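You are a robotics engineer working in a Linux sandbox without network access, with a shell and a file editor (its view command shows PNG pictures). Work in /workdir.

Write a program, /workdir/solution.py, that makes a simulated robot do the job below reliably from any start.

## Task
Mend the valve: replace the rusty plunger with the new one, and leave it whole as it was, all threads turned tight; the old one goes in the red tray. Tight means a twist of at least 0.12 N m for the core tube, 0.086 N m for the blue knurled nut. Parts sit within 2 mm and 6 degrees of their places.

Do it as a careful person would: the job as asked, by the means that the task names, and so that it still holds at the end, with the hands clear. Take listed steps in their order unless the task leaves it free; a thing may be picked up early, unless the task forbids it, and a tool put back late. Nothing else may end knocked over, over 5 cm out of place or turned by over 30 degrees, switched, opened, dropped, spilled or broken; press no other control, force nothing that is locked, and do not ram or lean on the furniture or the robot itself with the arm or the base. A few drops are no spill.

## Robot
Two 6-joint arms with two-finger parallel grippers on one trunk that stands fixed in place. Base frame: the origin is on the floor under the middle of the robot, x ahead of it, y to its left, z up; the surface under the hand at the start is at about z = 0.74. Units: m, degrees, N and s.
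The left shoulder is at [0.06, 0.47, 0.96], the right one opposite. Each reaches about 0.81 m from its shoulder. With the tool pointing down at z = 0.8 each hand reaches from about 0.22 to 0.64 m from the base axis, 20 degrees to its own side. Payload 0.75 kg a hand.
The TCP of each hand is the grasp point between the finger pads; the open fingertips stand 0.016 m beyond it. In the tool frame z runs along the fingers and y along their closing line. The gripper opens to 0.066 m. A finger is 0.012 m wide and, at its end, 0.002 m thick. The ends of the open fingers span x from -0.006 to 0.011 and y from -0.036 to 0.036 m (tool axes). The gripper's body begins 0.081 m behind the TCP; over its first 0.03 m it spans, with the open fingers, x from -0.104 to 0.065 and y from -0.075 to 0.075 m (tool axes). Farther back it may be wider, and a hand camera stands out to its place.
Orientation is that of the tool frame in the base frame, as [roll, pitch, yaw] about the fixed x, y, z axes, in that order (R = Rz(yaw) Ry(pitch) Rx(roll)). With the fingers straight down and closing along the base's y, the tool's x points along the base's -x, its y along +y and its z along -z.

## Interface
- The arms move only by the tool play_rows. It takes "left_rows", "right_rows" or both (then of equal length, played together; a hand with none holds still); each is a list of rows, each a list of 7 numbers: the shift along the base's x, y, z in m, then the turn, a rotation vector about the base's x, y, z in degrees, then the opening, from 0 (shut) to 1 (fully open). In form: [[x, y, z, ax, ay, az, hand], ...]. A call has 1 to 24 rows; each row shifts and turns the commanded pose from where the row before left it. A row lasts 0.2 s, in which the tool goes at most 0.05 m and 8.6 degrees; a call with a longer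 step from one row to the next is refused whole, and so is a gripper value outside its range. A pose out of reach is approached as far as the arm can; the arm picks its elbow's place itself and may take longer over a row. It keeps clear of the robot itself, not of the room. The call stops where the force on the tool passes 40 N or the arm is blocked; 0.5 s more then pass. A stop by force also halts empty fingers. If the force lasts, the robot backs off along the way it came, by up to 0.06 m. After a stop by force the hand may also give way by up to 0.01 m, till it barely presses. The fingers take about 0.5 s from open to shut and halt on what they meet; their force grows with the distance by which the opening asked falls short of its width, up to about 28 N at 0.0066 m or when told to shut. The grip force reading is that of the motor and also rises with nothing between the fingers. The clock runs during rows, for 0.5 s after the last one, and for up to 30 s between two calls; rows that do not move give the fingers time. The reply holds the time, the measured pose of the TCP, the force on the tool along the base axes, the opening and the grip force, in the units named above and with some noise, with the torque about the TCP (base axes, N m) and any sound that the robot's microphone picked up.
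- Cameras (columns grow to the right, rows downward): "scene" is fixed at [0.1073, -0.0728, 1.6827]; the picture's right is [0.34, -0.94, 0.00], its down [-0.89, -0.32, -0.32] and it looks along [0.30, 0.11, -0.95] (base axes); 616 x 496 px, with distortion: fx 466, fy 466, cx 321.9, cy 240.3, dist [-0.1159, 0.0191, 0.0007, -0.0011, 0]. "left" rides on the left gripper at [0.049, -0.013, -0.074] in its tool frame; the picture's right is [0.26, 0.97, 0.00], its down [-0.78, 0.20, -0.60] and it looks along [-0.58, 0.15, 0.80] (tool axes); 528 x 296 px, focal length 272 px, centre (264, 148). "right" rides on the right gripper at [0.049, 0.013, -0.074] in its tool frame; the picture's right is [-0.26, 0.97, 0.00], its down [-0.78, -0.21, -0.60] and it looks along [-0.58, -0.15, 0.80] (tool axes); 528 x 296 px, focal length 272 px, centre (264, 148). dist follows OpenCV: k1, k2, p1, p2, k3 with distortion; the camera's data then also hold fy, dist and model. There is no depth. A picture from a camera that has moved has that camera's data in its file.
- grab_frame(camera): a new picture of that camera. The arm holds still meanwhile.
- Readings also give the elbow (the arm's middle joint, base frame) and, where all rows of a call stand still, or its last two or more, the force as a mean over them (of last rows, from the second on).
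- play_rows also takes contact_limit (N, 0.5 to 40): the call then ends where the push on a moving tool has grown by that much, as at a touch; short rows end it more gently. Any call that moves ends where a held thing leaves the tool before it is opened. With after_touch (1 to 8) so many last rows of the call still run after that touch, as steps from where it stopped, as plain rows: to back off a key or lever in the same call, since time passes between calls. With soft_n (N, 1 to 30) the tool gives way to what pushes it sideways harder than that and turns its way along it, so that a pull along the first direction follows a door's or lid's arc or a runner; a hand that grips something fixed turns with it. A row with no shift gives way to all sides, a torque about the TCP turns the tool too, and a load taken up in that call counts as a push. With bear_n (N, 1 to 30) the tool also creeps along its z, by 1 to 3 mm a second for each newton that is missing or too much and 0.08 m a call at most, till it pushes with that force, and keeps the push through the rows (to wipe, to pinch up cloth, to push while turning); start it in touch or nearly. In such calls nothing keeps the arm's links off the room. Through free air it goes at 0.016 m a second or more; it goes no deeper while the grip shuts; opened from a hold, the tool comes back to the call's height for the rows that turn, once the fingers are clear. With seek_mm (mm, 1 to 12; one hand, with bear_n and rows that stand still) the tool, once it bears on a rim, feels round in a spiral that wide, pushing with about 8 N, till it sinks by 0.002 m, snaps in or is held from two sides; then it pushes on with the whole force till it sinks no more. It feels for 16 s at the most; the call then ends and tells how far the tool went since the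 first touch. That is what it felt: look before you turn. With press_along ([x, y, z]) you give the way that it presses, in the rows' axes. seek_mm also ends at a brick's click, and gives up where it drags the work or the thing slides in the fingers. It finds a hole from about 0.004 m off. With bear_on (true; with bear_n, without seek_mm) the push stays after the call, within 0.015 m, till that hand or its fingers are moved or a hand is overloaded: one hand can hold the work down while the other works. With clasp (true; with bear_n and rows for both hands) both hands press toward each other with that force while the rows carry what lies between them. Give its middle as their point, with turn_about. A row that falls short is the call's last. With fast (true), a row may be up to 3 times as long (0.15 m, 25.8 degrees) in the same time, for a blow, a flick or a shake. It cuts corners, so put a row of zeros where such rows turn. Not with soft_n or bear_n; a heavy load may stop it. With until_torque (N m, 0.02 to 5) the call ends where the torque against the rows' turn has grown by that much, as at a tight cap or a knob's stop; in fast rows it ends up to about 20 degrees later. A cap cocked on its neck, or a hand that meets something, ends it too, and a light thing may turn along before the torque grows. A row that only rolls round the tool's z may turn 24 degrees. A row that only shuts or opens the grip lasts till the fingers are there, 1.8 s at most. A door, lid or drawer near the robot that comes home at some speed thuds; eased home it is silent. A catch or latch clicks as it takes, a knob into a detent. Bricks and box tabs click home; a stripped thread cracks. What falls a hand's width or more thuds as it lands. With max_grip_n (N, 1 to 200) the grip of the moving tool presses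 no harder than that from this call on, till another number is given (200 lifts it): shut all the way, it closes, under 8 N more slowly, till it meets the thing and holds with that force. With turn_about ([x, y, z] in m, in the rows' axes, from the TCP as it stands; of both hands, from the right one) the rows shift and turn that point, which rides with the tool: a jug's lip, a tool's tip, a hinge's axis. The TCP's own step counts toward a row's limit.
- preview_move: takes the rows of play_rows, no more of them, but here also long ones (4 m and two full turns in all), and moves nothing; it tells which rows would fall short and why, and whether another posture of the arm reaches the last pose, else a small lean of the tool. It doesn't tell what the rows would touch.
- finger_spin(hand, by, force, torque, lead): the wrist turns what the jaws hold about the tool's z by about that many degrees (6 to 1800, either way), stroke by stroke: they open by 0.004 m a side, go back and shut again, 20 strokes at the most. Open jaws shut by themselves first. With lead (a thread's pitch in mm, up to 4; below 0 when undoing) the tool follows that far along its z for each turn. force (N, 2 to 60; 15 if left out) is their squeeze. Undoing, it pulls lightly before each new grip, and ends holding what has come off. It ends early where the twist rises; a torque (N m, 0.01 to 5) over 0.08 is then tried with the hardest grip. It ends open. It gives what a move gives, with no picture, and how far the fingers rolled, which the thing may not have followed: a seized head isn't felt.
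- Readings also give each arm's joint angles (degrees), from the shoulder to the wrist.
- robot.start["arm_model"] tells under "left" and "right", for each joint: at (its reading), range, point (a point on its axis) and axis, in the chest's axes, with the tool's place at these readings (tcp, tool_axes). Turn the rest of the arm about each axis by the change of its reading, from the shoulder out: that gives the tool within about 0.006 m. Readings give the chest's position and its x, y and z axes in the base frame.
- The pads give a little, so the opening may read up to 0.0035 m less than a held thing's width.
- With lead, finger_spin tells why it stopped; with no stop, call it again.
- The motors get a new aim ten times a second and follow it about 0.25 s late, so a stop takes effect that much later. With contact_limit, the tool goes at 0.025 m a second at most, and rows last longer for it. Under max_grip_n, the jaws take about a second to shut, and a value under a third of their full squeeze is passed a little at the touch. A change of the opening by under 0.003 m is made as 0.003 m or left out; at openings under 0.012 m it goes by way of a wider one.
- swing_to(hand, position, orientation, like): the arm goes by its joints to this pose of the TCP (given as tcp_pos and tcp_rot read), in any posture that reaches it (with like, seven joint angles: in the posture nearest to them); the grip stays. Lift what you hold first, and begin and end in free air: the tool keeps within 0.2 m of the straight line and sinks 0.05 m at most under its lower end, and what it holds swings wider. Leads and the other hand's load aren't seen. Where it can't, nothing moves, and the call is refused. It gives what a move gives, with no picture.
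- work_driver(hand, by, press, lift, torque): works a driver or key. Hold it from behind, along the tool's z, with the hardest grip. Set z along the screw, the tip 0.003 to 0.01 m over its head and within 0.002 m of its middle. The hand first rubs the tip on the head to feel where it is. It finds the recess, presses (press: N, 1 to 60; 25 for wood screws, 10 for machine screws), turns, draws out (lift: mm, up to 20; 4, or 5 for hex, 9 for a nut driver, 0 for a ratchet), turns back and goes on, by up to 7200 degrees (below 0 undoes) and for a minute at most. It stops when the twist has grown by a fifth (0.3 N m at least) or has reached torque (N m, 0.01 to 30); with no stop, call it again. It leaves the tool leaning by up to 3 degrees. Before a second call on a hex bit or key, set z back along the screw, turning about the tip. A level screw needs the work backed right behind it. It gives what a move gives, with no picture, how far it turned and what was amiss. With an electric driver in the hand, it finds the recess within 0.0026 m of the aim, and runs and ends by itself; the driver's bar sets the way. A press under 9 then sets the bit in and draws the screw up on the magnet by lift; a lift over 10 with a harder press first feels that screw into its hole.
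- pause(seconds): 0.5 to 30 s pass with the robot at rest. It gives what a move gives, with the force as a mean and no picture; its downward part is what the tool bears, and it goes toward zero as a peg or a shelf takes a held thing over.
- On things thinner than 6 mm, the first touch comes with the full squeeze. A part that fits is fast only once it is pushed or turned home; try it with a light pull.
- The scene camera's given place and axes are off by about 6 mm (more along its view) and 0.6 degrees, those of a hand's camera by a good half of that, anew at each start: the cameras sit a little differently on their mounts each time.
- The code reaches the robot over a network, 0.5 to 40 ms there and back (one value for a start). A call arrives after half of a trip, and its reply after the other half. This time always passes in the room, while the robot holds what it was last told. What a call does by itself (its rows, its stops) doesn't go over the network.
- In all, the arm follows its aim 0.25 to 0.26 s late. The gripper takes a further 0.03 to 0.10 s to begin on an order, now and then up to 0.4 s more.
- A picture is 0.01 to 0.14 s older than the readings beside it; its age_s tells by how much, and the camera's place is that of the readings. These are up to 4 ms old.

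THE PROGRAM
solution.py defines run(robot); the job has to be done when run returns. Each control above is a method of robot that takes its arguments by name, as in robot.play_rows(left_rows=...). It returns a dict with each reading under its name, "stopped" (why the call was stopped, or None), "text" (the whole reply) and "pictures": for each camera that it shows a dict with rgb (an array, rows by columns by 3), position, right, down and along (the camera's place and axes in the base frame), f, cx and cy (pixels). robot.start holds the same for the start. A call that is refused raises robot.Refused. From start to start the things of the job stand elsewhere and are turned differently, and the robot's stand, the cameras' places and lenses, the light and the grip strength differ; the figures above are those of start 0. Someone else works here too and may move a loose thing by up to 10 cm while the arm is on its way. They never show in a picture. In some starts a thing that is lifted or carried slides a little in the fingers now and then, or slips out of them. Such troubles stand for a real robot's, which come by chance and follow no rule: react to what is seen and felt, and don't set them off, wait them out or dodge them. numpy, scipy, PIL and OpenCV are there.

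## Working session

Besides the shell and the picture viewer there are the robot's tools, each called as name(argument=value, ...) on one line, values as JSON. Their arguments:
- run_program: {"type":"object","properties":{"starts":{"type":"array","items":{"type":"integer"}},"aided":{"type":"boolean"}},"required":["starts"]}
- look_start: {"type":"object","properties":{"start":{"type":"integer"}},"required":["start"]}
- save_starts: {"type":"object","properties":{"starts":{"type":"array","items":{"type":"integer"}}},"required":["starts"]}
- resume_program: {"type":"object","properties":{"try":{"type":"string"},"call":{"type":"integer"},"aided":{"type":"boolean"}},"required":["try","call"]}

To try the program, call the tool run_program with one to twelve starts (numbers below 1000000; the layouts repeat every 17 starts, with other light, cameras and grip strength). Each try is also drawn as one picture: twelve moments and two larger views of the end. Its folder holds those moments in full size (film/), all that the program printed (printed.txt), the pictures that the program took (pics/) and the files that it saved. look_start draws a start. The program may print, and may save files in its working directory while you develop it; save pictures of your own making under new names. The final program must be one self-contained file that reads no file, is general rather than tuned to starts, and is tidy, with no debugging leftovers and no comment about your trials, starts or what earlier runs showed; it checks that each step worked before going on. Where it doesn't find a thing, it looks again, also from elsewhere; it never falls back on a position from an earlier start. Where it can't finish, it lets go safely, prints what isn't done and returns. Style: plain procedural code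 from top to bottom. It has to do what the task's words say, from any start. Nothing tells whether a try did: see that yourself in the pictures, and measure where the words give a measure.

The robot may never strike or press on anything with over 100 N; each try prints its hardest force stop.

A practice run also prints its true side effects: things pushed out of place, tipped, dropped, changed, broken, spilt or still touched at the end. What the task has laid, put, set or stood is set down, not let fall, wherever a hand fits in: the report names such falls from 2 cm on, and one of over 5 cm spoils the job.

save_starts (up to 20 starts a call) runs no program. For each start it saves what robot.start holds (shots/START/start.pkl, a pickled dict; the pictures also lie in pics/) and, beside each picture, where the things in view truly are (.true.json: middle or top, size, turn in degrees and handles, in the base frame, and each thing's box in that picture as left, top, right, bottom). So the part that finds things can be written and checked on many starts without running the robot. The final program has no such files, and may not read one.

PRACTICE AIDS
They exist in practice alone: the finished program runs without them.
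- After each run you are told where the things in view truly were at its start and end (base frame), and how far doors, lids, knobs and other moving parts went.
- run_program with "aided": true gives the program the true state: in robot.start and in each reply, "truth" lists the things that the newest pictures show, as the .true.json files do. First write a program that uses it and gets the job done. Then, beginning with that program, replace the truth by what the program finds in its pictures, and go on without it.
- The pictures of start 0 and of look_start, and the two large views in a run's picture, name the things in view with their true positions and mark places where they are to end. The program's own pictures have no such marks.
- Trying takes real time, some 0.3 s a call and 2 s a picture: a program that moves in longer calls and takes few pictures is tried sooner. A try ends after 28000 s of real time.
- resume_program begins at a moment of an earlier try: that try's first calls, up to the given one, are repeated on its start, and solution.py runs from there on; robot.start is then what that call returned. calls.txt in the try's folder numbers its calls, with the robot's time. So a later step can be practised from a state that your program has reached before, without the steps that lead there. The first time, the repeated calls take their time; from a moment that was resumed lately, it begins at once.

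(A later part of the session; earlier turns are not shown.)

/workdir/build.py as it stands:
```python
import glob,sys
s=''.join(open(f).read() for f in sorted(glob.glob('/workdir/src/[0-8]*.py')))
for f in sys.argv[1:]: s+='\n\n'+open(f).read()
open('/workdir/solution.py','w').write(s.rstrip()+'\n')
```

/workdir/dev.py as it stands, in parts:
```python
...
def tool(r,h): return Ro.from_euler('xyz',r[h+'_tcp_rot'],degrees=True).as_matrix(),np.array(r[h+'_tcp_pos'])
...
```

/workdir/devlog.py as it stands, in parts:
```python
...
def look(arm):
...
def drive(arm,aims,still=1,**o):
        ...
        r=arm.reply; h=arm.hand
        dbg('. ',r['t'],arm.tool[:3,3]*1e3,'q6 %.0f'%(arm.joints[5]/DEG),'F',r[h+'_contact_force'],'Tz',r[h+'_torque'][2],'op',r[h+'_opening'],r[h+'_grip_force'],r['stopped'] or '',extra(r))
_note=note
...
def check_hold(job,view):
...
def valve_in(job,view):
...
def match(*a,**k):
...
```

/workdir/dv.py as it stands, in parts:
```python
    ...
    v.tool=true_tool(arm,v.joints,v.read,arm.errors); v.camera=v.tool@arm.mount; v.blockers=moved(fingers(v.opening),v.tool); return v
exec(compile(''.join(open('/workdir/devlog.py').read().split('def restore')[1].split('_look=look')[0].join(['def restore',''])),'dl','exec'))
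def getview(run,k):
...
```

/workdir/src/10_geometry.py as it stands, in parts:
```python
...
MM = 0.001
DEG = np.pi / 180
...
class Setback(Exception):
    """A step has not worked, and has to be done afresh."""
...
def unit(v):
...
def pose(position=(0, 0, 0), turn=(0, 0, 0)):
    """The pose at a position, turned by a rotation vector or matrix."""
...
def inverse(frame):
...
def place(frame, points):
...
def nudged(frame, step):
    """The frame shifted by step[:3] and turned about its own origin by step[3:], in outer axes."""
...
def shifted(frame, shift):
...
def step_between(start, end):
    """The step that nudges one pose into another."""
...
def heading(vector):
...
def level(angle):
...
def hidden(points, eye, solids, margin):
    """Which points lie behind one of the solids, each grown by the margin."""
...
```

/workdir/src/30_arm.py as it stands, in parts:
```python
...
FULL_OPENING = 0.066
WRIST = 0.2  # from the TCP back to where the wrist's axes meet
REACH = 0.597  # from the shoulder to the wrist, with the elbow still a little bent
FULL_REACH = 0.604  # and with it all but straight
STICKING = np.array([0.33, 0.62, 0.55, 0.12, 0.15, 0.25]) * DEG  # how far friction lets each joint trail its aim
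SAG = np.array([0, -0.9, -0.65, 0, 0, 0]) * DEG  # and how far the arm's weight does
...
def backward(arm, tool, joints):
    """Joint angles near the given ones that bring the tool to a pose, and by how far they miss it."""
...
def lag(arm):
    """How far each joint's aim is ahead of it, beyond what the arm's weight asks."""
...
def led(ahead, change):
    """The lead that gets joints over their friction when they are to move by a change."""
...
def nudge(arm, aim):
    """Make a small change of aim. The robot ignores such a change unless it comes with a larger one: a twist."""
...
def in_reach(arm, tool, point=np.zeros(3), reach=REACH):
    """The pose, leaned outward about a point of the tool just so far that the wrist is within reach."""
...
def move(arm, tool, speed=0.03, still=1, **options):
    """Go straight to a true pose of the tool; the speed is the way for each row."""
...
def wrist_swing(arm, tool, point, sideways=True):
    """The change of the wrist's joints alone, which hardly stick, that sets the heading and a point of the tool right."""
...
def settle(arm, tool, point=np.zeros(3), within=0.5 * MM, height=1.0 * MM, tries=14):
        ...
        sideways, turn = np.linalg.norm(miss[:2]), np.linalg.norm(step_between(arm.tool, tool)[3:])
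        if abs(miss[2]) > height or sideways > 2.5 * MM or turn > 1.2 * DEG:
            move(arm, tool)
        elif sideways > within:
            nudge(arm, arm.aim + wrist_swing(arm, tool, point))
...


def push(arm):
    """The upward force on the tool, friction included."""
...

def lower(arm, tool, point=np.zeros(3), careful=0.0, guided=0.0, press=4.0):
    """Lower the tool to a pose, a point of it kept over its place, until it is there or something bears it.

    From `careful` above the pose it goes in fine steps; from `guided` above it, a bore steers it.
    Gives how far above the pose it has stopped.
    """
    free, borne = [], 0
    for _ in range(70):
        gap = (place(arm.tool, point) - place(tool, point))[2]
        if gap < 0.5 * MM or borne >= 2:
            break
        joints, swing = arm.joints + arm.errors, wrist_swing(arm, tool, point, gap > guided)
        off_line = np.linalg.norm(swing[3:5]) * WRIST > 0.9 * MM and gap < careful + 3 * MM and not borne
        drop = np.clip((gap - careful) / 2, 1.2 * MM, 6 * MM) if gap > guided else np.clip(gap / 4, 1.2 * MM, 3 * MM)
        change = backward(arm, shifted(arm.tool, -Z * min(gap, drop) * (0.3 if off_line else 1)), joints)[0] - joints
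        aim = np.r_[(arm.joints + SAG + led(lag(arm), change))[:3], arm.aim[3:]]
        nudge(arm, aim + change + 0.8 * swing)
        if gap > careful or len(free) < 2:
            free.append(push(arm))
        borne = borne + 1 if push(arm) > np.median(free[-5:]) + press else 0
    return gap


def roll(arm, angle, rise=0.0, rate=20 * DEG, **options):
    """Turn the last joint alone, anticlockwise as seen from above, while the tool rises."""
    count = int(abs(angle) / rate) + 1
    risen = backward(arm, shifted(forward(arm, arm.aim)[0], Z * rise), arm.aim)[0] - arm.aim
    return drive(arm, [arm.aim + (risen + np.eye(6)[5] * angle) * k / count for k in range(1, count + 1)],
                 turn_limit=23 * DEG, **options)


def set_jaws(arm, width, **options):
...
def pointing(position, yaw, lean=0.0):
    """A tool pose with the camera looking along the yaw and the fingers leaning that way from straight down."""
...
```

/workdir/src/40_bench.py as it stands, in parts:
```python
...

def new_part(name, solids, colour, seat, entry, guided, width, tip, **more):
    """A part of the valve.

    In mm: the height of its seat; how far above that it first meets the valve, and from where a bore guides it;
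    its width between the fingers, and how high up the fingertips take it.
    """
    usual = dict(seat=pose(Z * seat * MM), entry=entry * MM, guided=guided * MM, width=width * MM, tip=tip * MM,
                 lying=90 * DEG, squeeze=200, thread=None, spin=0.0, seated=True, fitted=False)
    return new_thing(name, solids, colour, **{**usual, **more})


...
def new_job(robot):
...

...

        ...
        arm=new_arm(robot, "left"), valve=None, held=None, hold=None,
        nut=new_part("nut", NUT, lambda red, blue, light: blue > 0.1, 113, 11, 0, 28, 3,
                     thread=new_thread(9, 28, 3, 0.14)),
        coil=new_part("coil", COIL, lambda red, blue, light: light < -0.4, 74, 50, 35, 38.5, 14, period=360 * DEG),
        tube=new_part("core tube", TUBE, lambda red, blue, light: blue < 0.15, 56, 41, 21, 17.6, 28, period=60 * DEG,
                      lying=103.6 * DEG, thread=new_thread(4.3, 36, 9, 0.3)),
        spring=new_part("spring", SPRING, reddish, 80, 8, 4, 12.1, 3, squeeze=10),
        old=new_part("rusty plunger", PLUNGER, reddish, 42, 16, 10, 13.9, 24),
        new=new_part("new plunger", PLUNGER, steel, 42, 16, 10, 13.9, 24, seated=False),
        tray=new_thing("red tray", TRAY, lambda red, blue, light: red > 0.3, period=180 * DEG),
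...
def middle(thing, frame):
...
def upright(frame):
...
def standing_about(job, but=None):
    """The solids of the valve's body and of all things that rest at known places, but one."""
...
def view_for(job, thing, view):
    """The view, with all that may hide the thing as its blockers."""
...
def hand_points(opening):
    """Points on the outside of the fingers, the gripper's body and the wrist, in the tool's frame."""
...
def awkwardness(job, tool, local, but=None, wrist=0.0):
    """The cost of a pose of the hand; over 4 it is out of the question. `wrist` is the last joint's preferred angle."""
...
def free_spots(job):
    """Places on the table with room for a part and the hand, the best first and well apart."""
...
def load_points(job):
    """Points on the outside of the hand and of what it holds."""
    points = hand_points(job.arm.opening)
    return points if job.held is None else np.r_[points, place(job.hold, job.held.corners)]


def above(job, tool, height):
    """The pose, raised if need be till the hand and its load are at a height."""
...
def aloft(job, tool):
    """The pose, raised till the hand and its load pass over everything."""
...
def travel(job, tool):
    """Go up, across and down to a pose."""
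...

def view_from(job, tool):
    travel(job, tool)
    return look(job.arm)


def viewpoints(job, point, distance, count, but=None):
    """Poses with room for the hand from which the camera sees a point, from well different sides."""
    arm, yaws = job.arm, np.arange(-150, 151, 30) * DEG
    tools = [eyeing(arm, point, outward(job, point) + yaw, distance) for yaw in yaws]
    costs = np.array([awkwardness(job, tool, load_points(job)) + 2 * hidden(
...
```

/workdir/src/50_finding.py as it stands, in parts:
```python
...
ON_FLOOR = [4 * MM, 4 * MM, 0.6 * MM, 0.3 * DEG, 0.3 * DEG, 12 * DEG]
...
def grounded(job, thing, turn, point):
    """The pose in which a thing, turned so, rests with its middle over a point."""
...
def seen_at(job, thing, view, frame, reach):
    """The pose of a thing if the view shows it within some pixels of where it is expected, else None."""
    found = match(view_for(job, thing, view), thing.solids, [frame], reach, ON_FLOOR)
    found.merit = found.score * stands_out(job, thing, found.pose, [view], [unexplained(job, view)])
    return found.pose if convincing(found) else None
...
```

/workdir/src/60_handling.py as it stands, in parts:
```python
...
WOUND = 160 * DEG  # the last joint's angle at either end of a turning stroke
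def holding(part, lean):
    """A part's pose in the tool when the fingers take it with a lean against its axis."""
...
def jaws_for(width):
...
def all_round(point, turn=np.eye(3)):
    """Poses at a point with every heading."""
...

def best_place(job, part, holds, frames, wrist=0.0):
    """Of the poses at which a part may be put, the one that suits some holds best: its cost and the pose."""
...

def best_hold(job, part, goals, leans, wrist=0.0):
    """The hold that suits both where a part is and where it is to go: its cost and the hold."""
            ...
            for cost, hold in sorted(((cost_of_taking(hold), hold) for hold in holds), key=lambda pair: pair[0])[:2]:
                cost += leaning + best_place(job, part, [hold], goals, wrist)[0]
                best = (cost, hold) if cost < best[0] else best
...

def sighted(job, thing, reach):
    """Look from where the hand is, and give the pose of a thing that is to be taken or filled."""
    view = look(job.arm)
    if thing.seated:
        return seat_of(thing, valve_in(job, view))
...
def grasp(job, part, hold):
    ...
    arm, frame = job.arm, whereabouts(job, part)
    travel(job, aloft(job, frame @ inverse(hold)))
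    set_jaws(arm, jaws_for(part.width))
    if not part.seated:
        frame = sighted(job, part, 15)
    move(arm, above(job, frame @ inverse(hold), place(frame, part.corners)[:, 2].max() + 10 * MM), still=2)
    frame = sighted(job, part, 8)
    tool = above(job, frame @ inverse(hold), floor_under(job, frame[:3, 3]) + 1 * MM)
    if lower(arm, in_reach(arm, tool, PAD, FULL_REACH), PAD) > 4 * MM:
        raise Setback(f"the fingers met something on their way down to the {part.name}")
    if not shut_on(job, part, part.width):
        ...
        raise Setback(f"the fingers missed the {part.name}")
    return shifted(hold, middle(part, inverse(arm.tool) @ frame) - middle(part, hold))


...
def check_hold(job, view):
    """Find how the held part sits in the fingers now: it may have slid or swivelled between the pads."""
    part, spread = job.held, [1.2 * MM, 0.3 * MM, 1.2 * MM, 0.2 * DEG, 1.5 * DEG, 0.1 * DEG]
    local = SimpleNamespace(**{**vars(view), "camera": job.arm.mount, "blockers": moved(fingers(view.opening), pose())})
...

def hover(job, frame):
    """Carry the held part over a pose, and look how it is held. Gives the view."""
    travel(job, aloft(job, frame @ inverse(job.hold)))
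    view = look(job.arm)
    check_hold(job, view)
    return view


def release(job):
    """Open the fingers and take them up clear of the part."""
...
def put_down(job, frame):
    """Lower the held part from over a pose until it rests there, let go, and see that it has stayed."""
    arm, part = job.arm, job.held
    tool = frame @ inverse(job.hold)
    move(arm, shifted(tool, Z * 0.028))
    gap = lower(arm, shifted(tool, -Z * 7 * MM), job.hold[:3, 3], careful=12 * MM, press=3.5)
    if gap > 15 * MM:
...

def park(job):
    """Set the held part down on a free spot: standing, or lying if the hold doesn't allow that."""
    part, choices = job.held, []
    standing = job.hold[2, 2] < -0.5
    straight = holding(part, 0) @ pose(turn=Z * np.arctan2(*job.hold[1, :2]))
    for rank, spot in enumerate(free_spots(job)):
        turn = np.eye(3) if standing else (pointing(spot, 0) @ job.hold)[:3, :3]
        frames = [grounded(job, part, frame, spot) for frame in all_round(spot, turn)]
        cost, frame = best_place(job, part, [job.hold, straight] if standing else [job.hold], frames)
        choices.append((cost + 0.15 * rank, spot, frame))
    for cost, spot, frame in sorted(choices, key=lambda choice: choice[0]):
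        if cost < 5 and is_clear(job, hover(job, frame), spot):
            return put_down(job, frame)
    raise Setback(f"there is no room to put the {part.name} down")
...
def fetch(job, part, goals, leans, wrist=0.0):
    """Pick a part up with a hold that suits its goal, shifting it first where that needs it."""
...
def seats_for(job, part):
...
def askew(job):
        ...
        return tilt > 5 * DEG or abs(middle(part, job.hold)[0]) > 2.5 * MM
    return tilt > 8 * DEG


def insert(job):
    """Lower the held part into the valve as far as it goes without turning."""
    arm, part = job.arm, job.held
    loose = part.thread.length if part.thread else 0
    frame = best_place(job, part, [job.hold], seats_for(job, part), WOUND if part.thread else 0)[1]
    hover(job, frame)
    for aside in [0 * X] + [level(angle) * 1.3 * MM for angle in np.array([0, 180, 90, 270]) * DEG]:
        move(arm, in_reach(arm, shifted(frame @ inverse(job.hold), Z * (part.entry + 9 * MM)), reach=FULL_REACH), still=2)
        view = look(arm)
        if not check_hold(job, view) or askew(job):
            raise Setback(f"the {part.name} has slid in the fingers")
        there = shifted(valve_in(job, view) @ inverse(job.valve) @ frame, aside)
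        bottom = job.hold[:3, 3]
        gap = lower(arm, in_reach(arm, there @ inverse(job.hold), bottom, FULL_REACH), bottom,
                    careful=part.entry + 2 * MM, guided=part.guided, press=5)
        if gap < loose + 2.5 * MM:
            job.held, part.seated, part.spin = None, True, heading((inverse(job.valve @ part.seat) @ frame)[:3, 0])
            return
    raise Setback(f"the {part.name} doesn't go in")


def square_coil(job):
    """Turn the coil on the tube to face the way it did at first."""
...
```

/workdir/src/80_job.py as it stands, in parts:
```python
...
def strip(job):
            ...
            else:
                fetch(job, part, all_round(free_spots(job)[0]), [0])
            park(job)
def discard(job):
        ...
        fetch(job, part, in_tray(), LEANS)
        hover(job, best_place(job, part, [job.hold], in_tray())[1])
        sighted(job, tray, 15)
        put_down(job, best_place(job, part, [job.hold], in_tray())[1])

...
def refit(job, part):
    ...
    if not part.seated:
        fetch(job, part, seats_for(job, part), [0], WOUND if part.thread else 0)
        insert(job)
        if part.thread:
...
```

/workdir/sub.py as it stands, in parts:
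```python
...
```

```bash
cd /workdir; sed -n '/> insert  call 898/,/##### /p' runs/035_start14/dev.txt | cut -c1-150 | head -110;  sed -n '/> insert  call 857/,/> hunt/p' runs/035_start14/dev.txt | cut -c1-250
```

```text
    > insert  call 898
      .  1230.9 [305.4 303.4 916.8] q6 18 F [-0.6, 0.1, -4.4] Tz -0.04 op 0.0378 33.0  
      .  1234.2 [378.9 162.8 912. ] q6 -46 F [-4.8, 3.8, -2.0] Tz 0.07 op 0.0378 33.1  
      .  1235.3 [380.7 162.8 914. ] q6 -46 F [-2.4, 3.2, -2.2] Tz 0.11 op 0.0378 33.1  
      look 87 call 902
      = hold coil True <[ 1.8  0.8 29.9] z[   0    0 -100] y180> chg [ 0.4  0.8 -0.4  0.1 -0.  -0. ]
      .  1236.7 [378.5 163.2 903. ] q6 -46 F [1.2, 0.8, 0.4] Tz 0.07 op 0.0378 32.6  
      look 88 call 904
      = hold coil True <[ 2.1  0.9 29.7] z[  -2    0 -100] y180> chg [ 0.3  0.1 -0.2  0.1  1.   0. ]
      = valve 0.69 n68 [ 1.4  0.6  0.2 -0.   0.  -0. ]
      > lower <[380.3 163.5 847. ] z[   0   -2 -100] y89> call 904
        .  1238.2 [377.6 164.5 898.2] q6 -46 F [0.6, -0.1, 0.7] Tz 0.1 op 0.0378 33.0  
        .  1239.3 [379.1 164.3 895.6] q6 -46 F [-0.1, 0.0, -1.4] Tz 0.06 op 0.0378 33.5  
        .  1240.4 [378.3 164.2 893.4] q6 -46 F [-2.2, 3.6, -1.7] Tz 0.06 op 0.0378 33.0  
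        .  1241.5 [379.6 163.3 893.4] q6 -46 F [0.3, -0.7, 0.1] Tz 0.08 op 0.0378 32.6  
        .  1242.7 [380.3 163.2 890.7] q6 -46 F [-0.8, 0.1, -0.1] Tz 0.11 op 0.0378 32.8  
        .  1243.8 [378.9 163.3 887.8] q6 -46 F [0.9, -0.6, -1.1] Tz 0.05 op 0.0378 33.0  
        .  1244.9 [378.5 163.5 885.3] q6 -46 F [1.3, -0.8, -0.5] Tz 0.07 op 0.0378 33.1  
        .  1246.0 [378.9 163.7 884.6] q6 -46 F [-0.4, 0.8, -1.6] Tz 0.08 op 0.0378 33.0  
        .  1247.1 [379.1 163.3 884.2] q6 -46 F [-0.4, 0.8, 0.1] Tz 0.09 op 0.0378 32.9  
        .  1248.3 [379.3 163.9 881.6] q6 -46 F [-0.9, 1.4, -1.2] Tz 0.07 op 0.0378 32.7  
        .  1249.4 [379.2 163.8 876.8] q6 -46 F [1.1, -1.0, 0.4] Tz 0.06 op 0.0378 33.2  
        .  1250.5 [379.  164.  871.3] q6 -46 F [1.0, -0.3, -0.6] Tz 0.07 op 0.0378 33.1  
        .  1251.6 [379.  163.8 868.1] q6 -46 F [2.3, -3.3, 0.9] Tz 0.05 op 0.0378 32.9  
        .  1252.8 [379.3 164.  864.5] q6 -46 F [1.9, -2.2, 1.0] Tz 0.01 op 0.0378 33.4  
        .  1253.9 [379.2 163.7 861.5] q6 -46 F [0.4, 0.0, 1.1] Tz 0.06 op 0.0378 32.0  
        .  1255.0 [379.3 163.7 858.2] q6 -46 F [1.7, -1.7, 1.9] Tz 0.09 op 0.0378 32.8  
        .  1256.1 [379.4 163.6 856.6] q6 -46 F [1.5, -1.2, 2.5] Tz 0.08 op 0.0378 33.4  
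        .  1257.2 [379.4 163.6 855.9] q6 -46 F [1.5, -3.0, 2.5] Tz 0.07 op 0.0378 33.1  
        .  1258.3 [379.4 163.6 854.4] q6 -46 F [0.2, -2.0, 5.7] Tz 0.1 op 0.0378 33.0  
        .  1259.5 [379.5 163.3 853.2] q6 -45 F [1.7, -1.6, 7.0] Tz 0.07 op 0.0378 32.6  
      < lower 0.006273
      .  1261.0 [380.6 166.6 902.5] q6 -48 F [-0.1, 1.0, -4.1] Tz 0.02 op 0.0378 33.2  
      look 89 call 926
      = hold coil True <[ 1.9  0.7 29.8] z[   0    1 -100] y180> chg [-0.2 -0.2  0.1  0.1 -0.9 -0. ]
      = valve 0.66 n81 [ 1.3  0.7  0.1 -0.   0.  -0. ]
      > lower <[381.5 163.3 846.9] z[   1    0 -100] y89> call 926
        .  1262.4 [382.4 164.  902.5] q6 -47 F [2.6, -3.4, -1.9] Tz 0.08 op 0.0378 33.1  
        .  1263.5 [382.1 163.1 902. ] q6 -47 F [1.6, -3.1, -0.9] Tz 0.05 op 0.0378 32.8  
        .  1264.7 [381.5 164.2 900.3] q6 -47 F [0.3, 0.1, -0.4] Tz 0.08 op 0.0378 32.8  
        .  1265.8 [381.7 163.9 900.1] q6 -48 F [0.7, -0.9, -0.1] Tz 0.04 op 0.0378 33.0  
        .  1266.9 [382.2 162.8 899.9] q6 -48 F [0.6, -0.3, 0.0] Tz 0.06 op 0.0378 33.8  
        .  1268.0 [380.7 165.1 898.7] q6 -48 F [-0.8, 0.2, -0.4] Tz 0.07 op 0.0378 33.6  
        .  1269.1 [382.4 163.9 898.3] q6 -47 F [0.2, -0.2, -0.6] Tz 0.05 op 0.0378 32.9  
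        .  1270.3 [381.6 164.3 897.3] q6 -48 F [-0.2, 0.1, -1.2] Tz 0.09 op 0.0378 33.3  
        .  1271.4 [380.2 164.5 894.7] q6 -48 F [-0.2, -0.1, -0.8] Tz 0.04 op 0.0378 33.1  
        .  1272.5 [379.7 165.1 894.1] q6 -48 F [-1.9, 1.6, -0.4] Tz 0.08 op 0.0378 33.3  
        .  1273.6 [382.3 163.3 893.9] q6 -48 F [0.4, -1.7, -0.5] Tz 0.04 op 0.0378 32.9  
        .  1274.7 [381.3 164.5 893.4] q6 -47 F [0.3, -0.2, -0.6] Tz 0.1 op 0.0378 32.9  
        .  1275.9 [381.3 164.4 892.7] q6 -48 F [1.1, -1.0, -0.4] Tz 0.08 op 0.0378 32.7  
        .  1277.0 [381.  164.5 890.9] q6 -48 F [0.6, -0.9, -0.8] Tz 0.06 op 0.0378 33.3  
        .  1278.1 [381.4 164.  889.8] q6 -47 F [0.5, -1.0, -0.5] Tz 0.07 op 0.0378 33.0  
        .  1279.2 [380.8 164.5 888.7] q6 -48 F [-0.9, -0.9, 0.3] Tz 0.08 op 0.0378 32.8  
        .  1280.3 [381.5 163.8 887. ] q6 -48 F [0.0, 0.3, -1.1] Tz 0.07 op 0.0378 33.4  
        .  1281.5 [380.8 164.8 885.2] q6 -48 F [0.1, -0.5, -0.2] Tz 0.08 op 0.0378 32.4  
        .  1282.6 [380.3 164.4 884.6] q6 -47 F [-0.9, 0.9, 2.3] Tz 0.03 op 0.0378 32.8  
        .  1283.7 [379.5 164.5 882.2] q6 -48 F [0.1, -0.8, 0.3] Tz 0.05 op 0.0378 32.9  
        .  1284.8 [379.3 164.6 880.1] q6 -47 F [-1.2, -0.3, 0.9] Tz 0.11 op 0.0378 33.2  
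        .  1285.9 [379.4 164.9 875.9] q6 -48 F [-0.3, -0.8, 0.2] Tz 0.06 op 0.0378 33.0  
        .  1287.1 [379.4 164.8 873.2] q6 -47 F [0.1, -2.7, 0.8] Tz 0.1 op 0.0378 32.8  
        .  1288.2 [379.3 164.6 870.5] q6 -47 F [1.4, -2.0, 0.1] Tz 0.08 op 0.0378 33.2  
        .  1289.3 [379.2 164.4 867.5] q6 -47 F [0.8, -1.3, 1.2] Tz 0.06 op 0.0378 32.6  
        .  1290.4 [379.1 164.4 865.9] q6 -47 F [0.8, -1.7, 2.7] Tz 0.07 op 0.0378 33.0  
        .  1291.5 [379.1 164.4 865.1] q6 -47 F [1.5, -1.8, 5.7] Tz 0.13 op 0.0378 32.8  
        .  1292.7 [379.1 164.1 864.1] q6 -47 F [-0.2, -0.2, 11.1] Tz 0.09 op 0.0378 33.2  
      < lower 0.01712
      .  1294.0 [379.3 160.4 906.7] q6 -46 F [0.5, -0.3, -5.3] Tz -0.05 op 0.0378 32.9  
      look 90 call 956
      = hold coil True <[ 2.2  0.7 29.7] z[  -2    1 -100] y180> chg [ 0.3 -0.  -0.1  0.2  1.2  0. ]
      = valve 0.72 n60 [ 1.5  1.   0.2  0.   0.  -0. ]
      > lower <[379.1 163.7 847. ] z[   1   -2 -100] y89> call 956
        .  1295.5 [379.3 161.2 906.7] q6 -46 F [0.7, -1.6, -1.2] Tz 0.04 op 0.0378 32.9  
        .  1296.6 [379.5 162.9 903.5] q6 -45 F [1.0, -1.5, -1.0] Tz 0.07 op 0.0378 33.0  
        .  1297.7 [378.8 163.2 901.2] q6 -46 F [1.4, -0.7, -0.6] Tz 0.06 op 0.0378 33.2  
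        .  1298.8 [378.2 163.  900. ] q6 -45 F [-0.5, -0.5, 0.0] Tz 0.09 op 0.0378 33.0  
        .  1300.0 [379.6 162.9 899.9] q6 -46 F [-0.5, -0.9, 0.1] Tz 0.09 op 0.0378 32.8  
        .  1301.1 [378.9 163.4 898.5] q6 -45 F [1.3, -1.0, 0.1] Tz 0.07 op 0.0378 32.7  
        .  1302.2 [378.5 163.5 896.2] q6 -46 F [-1.3, 1.1, 0.5] Tz 0.11 op 0.0378 33.2  
        .  1303.3 [378.6 162.7 894.7] q6 -46 F [0.4, -0.7, 0.8] Tz 0.07 op 0.0378 32.7  
        .  1304.5 [378.8 162.9 893.7] q6 -46 F [0.1, -2.6, -1.4] Tz 0.09 op 0.0378 32.7  
        .  1305.6 [377.8 163.7 890.8] q6 -46 F [1.0, -1.3, -1.5] Tz 0.11 op 0.0378 33.4  
        .  1306.7 [378.7 163.7 890.7] q6 -46 F [-0.3, -0.1, -0.1] Tz 0.05 op 0.0378 33.2  
        .  1307.8 [378.6 163.3 889.6] q6 -45 F [0.5, -1.3, -0.8] Tz 0.08 op 0.0378 33.3  
        .  1308.9 [378.5 163.5 888.1] q6 -46 F [-0.1, 0.3, 0.9] Tz 0.04 op 0.0378 32.8  
        .  1310.0 [378.4 163.4 886.3] q6 -46 F [-1.2, -0.3, 0.3] Tz 0.1 op 0.0378 33.3  
        .  1311.2 [378.2 163.3 884.4] q6 -45 F [-0.1, -0.6, 1.0] Tz 0.11 op 0.0378 33.0  
        .  1312.3 [378.1 163.6 884. ] q6 -46 F [1.7, 0.0, -0.4] Tz 0.09 op 0.0378 33.4  
        .  1313.4 [378.7 164.3 881.7] q6 -46 F [0.4, -0.5, -0.1] Tz 0.05 op 0.0378 33.0  
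        .  1314.5 [378.8 164.2 878.4] q6 -46 F [1.9, -1.8, 1.0] Tz 0.06 op 0.0378 32.8  
        .  1315.6 [379.  164.2 875.6] q6 -46 F [1.9, -2.6, 1.0] Tz 0.1 op 0.0378 33.8  
        .  1316.8 [378.8 164.1 872.3] q6 -46 F [2.9, -1.2, 0.9] Tz 0.04 op 0.0378 33.2  
        .  1317.9 [378.8 164.2 870.8] q6 -46 F [0.9, -1.2, 1.9] Tz 0.04 op 0.0378 33.2  
        .  1319.0 [379.  164.  867.8] q6 -46 F [0.2, -1.0, 1.4] Tz 0.01 op 0.0378 32.9  
        .  1320.1 [378.9 163.9 865.4] q6 -46 F [1.3, -2.4, 1.6] Tz 0.04 op 0.0378 32.8  
        .  1321.2 [379.1 163.8 864. ] q6 -46 F [0.6, -1.9, 5.9] Tz 0.04 op 0.0378 33.0  
        .  1322.3 [378.9 163.6 862.7] q6 -46 F [1.1, -1.6, 7.0] Tz 0.06 op 0.0378 33.2  
      < lower 0.01574
      .  1323.9 [379.3 165.2 907.5] q6 -47 F [0.7, -0.8, -4.7] Tz 0.02 op 0.0378 33.4  
      look 91 call 983
      = hold coil True <[ 2.   0.6 29.9] z[  -1    1 -100] y180> chg [-0.2 -0.1  0.2  0.2 -0.8 -0. ]
      = valve 0.68 n66 [ 1.4  0.9  0.2 -0.  -0.  -0. ]
      > lower <[380.3 164.8 847.1] z[   1   -1 -100] y89> call 983
        .  1325.3 [379.7 165.3 905.9] q6 -47 F [1.1, -1.8, -0.7] Tz 0.09 op 0.0378 32.8  
        .  1326.5 [380.4 166.2 902.9] q6 -47 F [-1.9, 2.2, -0.8] Tz 0.07 op 0.0378 33.1  
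        .  1327.6 [380.2 165.8 900.8] q6 -47 F [-1.3, 0.5, -0.7] Tz 0.09 op 0.0378 32.6  
        .  1328.7 [380.8 164.2 900. ] q6 -48 F [0.4, -1.7, 0.4] Tz 0.05 op 0.0378 33.1  
        .  1329.8 [379.6 165.8 898.6] q6 -47 F [1.8, -2.0, -1.7] Tz 0.05 op 0.0378 33.3  
        .  1331.0 [380.1 165.5 898.4] q6 -47 F [-1.2, 0.9, -0.6] Tz 0.07 op 0.0378 32.8  
        .  1332.1 [380.7 165.3 897.2] q6 -47 F [-0.8, 1.3, -0.6] Tz 0.12 op 0.0378 33.1  
        .  1333.2 [380.6 165.1 895.8] q6 -48 F [0.8, -1.5, -0.6] Tz 0.03 op 0.0378 33.1  
    > insert  call 857
      .  1163.0 [310.3 299.6 918.2] q6 20 F [1.2, -1.0, -1.8] Tz 0.04 op 0.0 25.6 stopped in row 6 (left hand): the held thing left the tool; the commanded pose is now the measured one 
    ! insert stopped in row 6 (left hand): the held thing left the tool; the commanded pose is now the measured one
  ! refit stopped in row 6 (left hand): the held thing left the tool; the commanded pose is now the measured one
! rebuild stopped in row 6 (left hand): the held thing left the tool; the commanded pose is now the measured one
##### Setback: stopped in row 6 (left hand): the held thing left the tool; the commanded pose is now the measured one call 858
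> free_hand  call 858
  .  1163.9 [310.4 299.5 918.2] q6 20 F [1.1, 0.2, -0.5] Tz 0.0 op 0.0 26.0  
  .  1165.0 [310.4 298.9 917.8] q6 19 F [0.9, 1.0, 0.0] Tz -0.07 op 0.0 25.5  
  .  1166.1 [310.5 299.3 918.1] q6 20 F [0.3, -0.3, -0.6] Tz 0.02 op 0.0099 0.1  
  .  1167.2 [310.4 298.8 918.1] q6 19 F [0.1, -0.8, 0.6] Tz -0.1 op 0.0099 0.1  
> rebuild  call 862
  > refit new plunger call 862
  > refit spring call 862
  > refit core tube call 862
  > refit coil call 862
    > hunt coil call 862
```

```bash
cd /workdir; cat > e.py <<'E'
from sub import *
sub('30','''REACH = 0.597  # from the shoulder to the wrist, with the elbow still a little bent
FULL_REACH = 0.604  # and with it all but straight''','''REACH = 0.591  # from the shoulder to the wrist, with the elbow well bent
FULL_REACH = 0.595  # and with it as straight as it can be while the hand is still steady''')
sub('30','''        if abs(miss[2]) > height or sideways > 2.5 * MM or turn > 1.2 * DEG:
            move(arm, tool)
''','''        if sideways > 2.5 * MM or turn > 1.2 * DEG:
            move(arm, tool)
        elif abs(miss[2]) > height:
            move(arm, shifted(arm.tool, Z * miss[2]))
''')
sub('40','''def view_from(job, tool):
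    travel(job, tool)
    return look(job.arm)
''','''def view_from(job, tool):
    """A view from a pose, with empty fingers wide open."""
    if job.held is None and job.arm.grip < 1:
        travel(job, aloft(job, job.arm.tool))
        job.arm.grip = 1.0
        set_jaws(job.arm, FULL_OPENING)
    travel(job, tool)
    return look(job.arm)
''')
sub('40','''        job.arm.grip = 1.0
''','')
sub('40','''    points = hand_points(job.arm.opening)
    return points if job.held is None else np.r_[points, place(job.hold, job.held.corners)]
''','''    if job.held is None:
        return hand_points(FULL_OPENING)
    return np.r_[hand_points(job.arm.opening), place(job.hold, job.held.corners)]
''')
s=open('src/40_bench.py').read().rstrip()+'''


def vantage(job, tool, point, but=None):
    """The pose, if the camera sees a point from there, and else one from which it does."""
    camera = tool @ job.arm.mount
    _, down, along = place(inverse(camera), point)
    if down > -0.5 * along and not hidden(point[None], camera[:3, 3], standing_about(job, but), 0)[0]:
        return tool
    return (viewpoints(job, point, 0.2, 1, but) + [tool])[0]


'''
open('src/40_bench.py','w').write(s)
sub('40','''def new_part(name, solids, colour, seat, entry, guided, width, tip, **more):''','''def new_part(name, solids, colour, seat, entry, guided, slack, width, tip, **more):''')
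sub('40','''    In mm: the height of its seat; how far above that it first meets the valve, and from where a bore guides it;
    its width between the fingers, and how high up the fingertips take it.''','''    In mm: the height of its seat; how far above that it first meets the valve, from where a bore guides it, and from
    where it finds its own way; its width between the fingers, and how high up the fingertips take it.''')
sub('40','''guided=guided * MM, width=width * MM, tip=tip * MM,
                 lying''','''guided=guided * MM, slack=slack * MM, width=width * MM,
                 tip=tip * MM, lying''')
sub('40','113, 11, 0, 28, 3,','113, 11, 0, 11.5, 28, 3,')
sub('40','74, 50, 35, 38.5, 14, period=360 * DEG),','74, 50, 35, 16, 38.5, 14,\n                      period=360 * DEG),')
sub('40','56, 41, 21, 17.6, 28, period=60 * DEG,\n                      lying','56, 41, 21, 7, 17.6, 28,\n                      period=60 * DEG, lying')
sub('40','80, 8, 4, 12.1','80, 8, 4, 4, 12.1')
sub('40','reddish, 42, 16, 10, 13.9','reddish, 42, 16, 10, 7, 13.9')
sub('40','steel, 42, 16, 10, 13.9','steel, 42, 16, 10, 7, 13.9')
# finding
sub('50','''    found = match(view_for(job, thing, view), thing.solids, [frame], reach, ON_FLOOR)
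    found.merit''','''    about_middle = pose(middle(thing, frame), Z * np.pi) @ pose(-middle(thing, frame))
    frames = [frame] if upright(frame) else [frame, about_middle @ frame]
    found = max((match(view_for(job, thing, view), thing.solids, [guess], reach, ON_FLOOR) for guess in frames),
                key=lambda found: found.score)
    found.merit''')
# handling
cut('60','def best_place','def best_hold','''def best_place(job, part, hold, frames, wrist=0.0, later=()):
    """Of the poses at which a part may be put, the one that best suits its hold and one of some later ones.

    Gives its cost and the pose.
    """
    points = hand_points(jaws_for(part.width))

    def cost(frame, hold):
        return awkwardness(job, frame @ inverse(hold), points, part, wrist)

    costs = [max(cost(frame, hold), min((cost(frame, other) for other in later), default=0)) for frame in frames]
    return min(costs), frames[np.argmin(costs)]


''')
sub('60','best_place(job, part, [hold], goals','best_place(job, part, hold, goals')
sub('60','''    travel(job, aloft(job, frame @ inverse(hold)))
    set_jaws(arm, jaws_for(part.width))
    if not part.seated:
        frame = sighted(job, part, 15)
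    move(arm, above(job, frame @ inverse(hold), place(frame, part.corners)[:, 2].max() + 10 * MM), still=2)
    frame = sighted(job, part, 8)
''','''    axis = frame[:3, 2]
    if not part.seated:
        frame = sighted(job, part, view_from(job, vantage(job, aloft(job, frame @ inverse(hold)), middle(part, frame), part)), 15)
    travel(job, aloft(job, frame @ inverse(hold)))
    set_jaws(arm, jaws_for(part.width))
    move(arm, above(job, frame @ inverse(hold), place(frame, part.corners)[:, 2].max() + 10 * MM), still=2)
    frame = sighted(job, part, look(arm), 8)
    if axis @ frame[:3, 2] < 0.9:
        raise Setback(f"the {part.name} lies another way than it seemed to")
''')
sub('60','''def sighted(job, thing, reach):
    """Look from where the hand is, and give the pose of a thing that is to be taken or filled."""
    view = look(job.arm)
''','''def sighted(job, thing, view, reach):
    """The pose in a view of a thing that is to be taken or filled."""
''')
sub('60','''    sighted(job, part, 8)


def is_clear''','''    sighted(job, part, look(arm), 8)


def is_clear''')
cut('60','def hover','def release','''def hover(job, frame):
    """Carry the held part to where the camera sees a pose that it is to have, and look how it is held. Gives the view."""
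    view = view_from(job, vantage(job, aloft(job, frame @ inverse(job.hold)), middle(job.held, frame)))
    check_hold(job, view)
    return view


''')
sub('60','''    move(arm, shifted(tool, Z * 0.028))
''','''    travel(job, shifted(tool, Z * 0.028))
''')
sub('60','"""Lower the held part from over a pose until','"""Lower the held part to a pose until')
cut('60','def park(job):','    for cost, spot, frame in sorted','''def park(job):
    """Set the held part down on a free spot, standing if its hold allows that, so that it is handy to take again."""
    part, choices = job.held, []
    if job.hold[2, 2] < -0.5:
        turn, later = np.eye(3), [holding(part, 0) @ pose(turn=Z * np.arctan2(*job.hold[1, :2]))]
    else:
        turn = (pointing(Z, 0) @ job.hold)[:3, :3]
        later = [holding(part, lean * DEG) @ pose(turn=Z * spin) for lean in (50, -50) for spin in (0, np.pi)]
    for rank, spot in enumerate(free_spots(job)):
        frames = [grounded(job, part, frame, spot) for frame in all_round(spot, turn)]
        cost, frame = best_place(job, part, job.hold, frames, later=later)
        choices.append((cost + 0.15 * rank, spot, frame))
''')
cut('60','def insert(job):','def square_coil','''def insert(job):
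    """Lower the held part into the valve as far as it goes without turning."""
    arm, part = job.arm, job.held
    frame = best_place(job, part, job.hold, seats_for(job, part), WOUND if part.thread else 0)[1]
    seen = check_hold(job, view_from(job, aloft(job, frame @ inverse(job.hold))))
    for aside in [0 * X] + [level(angle) * 1.3 * MM for angle in np.array([0, 180, 90, 270]) * DEG]:
        over = shifted(frame @ inverse(job.hold), Z * (part.entry + 9 * MM))
        move(arm, in_reach(arm, over, reach=FULL_REACH), still=2)
        view = look(arm)
        if not (check_hold(job, view) or seen) or askew(job):
            raise Setback(f"the {part.name} has slid in the fingers")
        there = shifted(valve_in(job, view) @ inverse(job.valve) @ frame, aside)
        bottom = job.hold[:3, 3]
        gap = lower(arm, in_reach(arm, there @ inverse(job.hold), bottom, FULL_REACH), bottom,
                    careful=part.entry + 2 * MM, guided=part.guided, press=5)
        if gap < part.slack:
            job.held, part.seated, part.spin = None, True, heading((inverse(job.valve @ part.seat) @ frame)[:3, 0])
            return
    raise Setback(f"the {part.name} doesn't go in")


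''')
sub('30','borne = borne + 1 if push(arm) > np.median(free[-5:]) + press else 0','borne = borne + 1 if push(arm) > np.median(free[-5:]) + press * (1.6 if gap < guided else 1) else 0')
sub('80','''        hover(job, best_place(job, part, [job.hold], in_tray())[1])
        sighted(job, tray, 15)
        put_down(job, best_place(job, part, [job.hold], in_tray())[1])''','''        sighted(job, tray, hover(job, best_place(job, part, job.hold, in_tray())[1]), 15)
        put_down(job, best_place(job, part, job.hold, in_tray())[1])''')
E
python e.py; grep -n "best_place\|sighted(" src/*.py
```

```text
src/60_handling.py:23:def best_place(job, part, hold, frames, wrist=0.0, later=()):
src/60_handling.py:54:                cost += leaning + best_place(job, part, hold, goals, wrist)[0]
src/60_handling.py:59:def sighted(job, thing, view, reach):
src/60_handling.py:91:        frame = sighted(job, part, view_from(job, vantage(job, aloft(job, frame @ inverse(hold)), middle(part, frame), part)), 15)
src/60_handling.py:95:    frame = sighted(job, part, look(arm), 8)
src/60_handling.py:162:    sighted(job, part, look(arm), 8)
src/60_handling.py:182:        cost, frame = best_place(job, part, job.hold, frames, later=later)
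src/60_handling.py:233:    frame = best_place(job, part, job.hold, seats_for(job, part), WOUND if part.thread else 0)[1]
src/80_job.py:30:        sighted(job, tray, hover(job, best_place(job, part, job.hold, in_tray())[1]), 15)
src/80_job.py:31:        put_down(job, best_place(job, part, job.hold, in_tray())[1])
```

```bash
cd /workdir; cat > e.py <<'E'
from sub import *
cut('30','def lower(','def roll(','''def lower(arm, tool, point=np.zeros(3), careful=0.0, guided=0.0, press=4.0):
    """Lower the tool to a pose, a point of it kept over its place, until it is there or something bears it.

    From `careful` above the pose it goes in fine steps; from `guided` above it, a bore steers it and may rub.
    Gives how far above the pose it has stopped.
    """
    free, borne = [], 0
    for _ in range(70):
        pivot = place(arm.tool, point)
        gap = (pivot - place(tool, point))[2]
        if gap < 0.5 * MM or borne >= 2:
            break
        joints, swing = arm.joints + arm.errors, wrist_swing(arm, tool, point, gap > guided)
        drop = np.clip((gap - careful) / 2, 1.2 * MM, 6 * MM) if gap > guided else np.clip(gap / 4, 1.2 * MM, 3 * MM)
        if np.linalg.norm(swing[3:5]) * WRIST > 0.9 * MM and gap < careful + 3 * MM and not borne:
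            drop *= 0.3
        tilt = step_between(arm.tool, in_reach(arm, shifted(tool, Z * gap), point, FULL_REACH))[3:] * [1, 1, 0]
        righting = unit(tilt) * np.clip(np.linalg.norm(tilt) - 0.8 * DEG, 0, 0.4 * DEG)
        change = backward(arm, pose(pivot - Z * min(gap, drop), righting) @ pose(-pivot) @ arm.tool, joints)[0] - joints
        aim = np.r_[(arm.joints + SAG + led(lag(arm), change))[:3], arm.aim[3:]]
        nudge(arm, aim + change + 0.8 * swing)
        if gap > careful or len(free) < 2:
            free.append(push(arm))
        borne = borne + 1 if push(arm) > np.median(free[-5:]) + press * (1.6 if gap < guided else 1) else 0
    return gap


''')
sub('60','0.2 * DEG, 1.5 * DEG, 0.1 * DEG]','0.2 * DEG, 1.0 * DEG, 0.1 * DEG]')
sub('60','''    return shifted(hold, middle(part, inverse(arm.tool) @ frame) - middle(part, hold))
''','''    actual = inverse(arm.tool) @ frame
    hold = nudged(hold, step_between(hold, actual) * np.eye(6)[4])  # the pads square the part, but for its lean
    return shifted(hold, middle(part, actual) - middle(part, hold))
''')
sub('60','''        frame = sighted(job, part, view_from(job, vantage(job, aloft(job, frame @ inverse(hold)), middle(part, frame), part)), 15)
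''','''        over = vantage(job, aloft(job, frame @ inverse(hold)), middle(part, frame), part)
        frame = sighted(job, part, view_from(job, over), 15)
''')
sub('80','''        fetch(job, part, seats_for(job, part), [0], WOUND if part.thread else 0)
''','''        entries = [shifted(seat, Z * part.entry) for seat in seats_for(job, part)]
        fetch(job, part, entries, [0] if part.thread else SLIGHT_LEANS, WOUND if part.thread else 0)
''')
sub('80','''fetch(job, part, all_round(free_spots(job)[0]), [0])''','''fetch(job, part, all_round(free_spots(job)[0]), SLIGHT_LEANS)''')
sub('60','''WOUND =''','''SLIGHT_LEANS = [0, 6, -6]  # enough to help a stretched arm
WOUND =''')
sub('60','''    return tilt > 8 * DEG''','''    return tilt > 12 * DEG''')
sub('devlog.py',"arm.tool[:3,3]*1e3,'q6","arm.tool[:3,3]*1e3,'tilt',arm.tool[:2,2]*57.3,'q6")
sub('tw.py',r"\] q6",r"\] tilt \[.*?\] q6")
E
python e.py; python build.py devlog.py; grep -n "def best_hold" -A24 src/60*
```

```text
38:def best_hold(job, part, goals, leans, wrist=0.0):
39-    """The hold that suits both where a part is and where it is to go: its cost and the hold."""
40-    frame, points, best = whereabouts(job, part), hand_points(jaws_for(part.width)), (np.inf, None)
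41-    spins = np.arange(0, 360, 15 if upright(frame) and part is not job.coil else 180) * DEG
42-    others = standing_about(job, part)
43-
44-    def cost_of_taking(hold):
45-        tool = frame @ inverse(hold)
46-        eye = (shifted(tool, Z * 0.03) @ job.arm.mount)[:3, 3]
47-        unseen = hidden(place(frame, Z * part.height * np.c_[[0.5, 0.75, 1]]), eye, others, 0).mean()
48-        return awkwardness(job, tool, points, part) + 2 * unseen * (not part.seated)
49-
50-    for lean in np.array(leans) * DEG:
51-        leaning = (0.6 + 2 * abs(np.sin(lean))) * (upright(frame) and lean != 0)
52-        if leaning < best[0] - 0.3:
53-            holds = [holding(part, lean) @ pose(turn=Z * spin) for spin in spins]
54-            for cost, hold in sorted(((cost_of_taking(hold), hold) for hold in holds), key=lambda pair: pair[0])[:2]:
55-                cost += leaning + best_place(job, part, hold, goals, wrist)[0]
56-                best = (cost, hold) if cost < best[0] else best
57-    return best
58-
59-
60-def sighted(job, thing, view, reach):
61-    """The pose in a view of a thing that is to be taken or filled."""
62-    if thing.seated:
```

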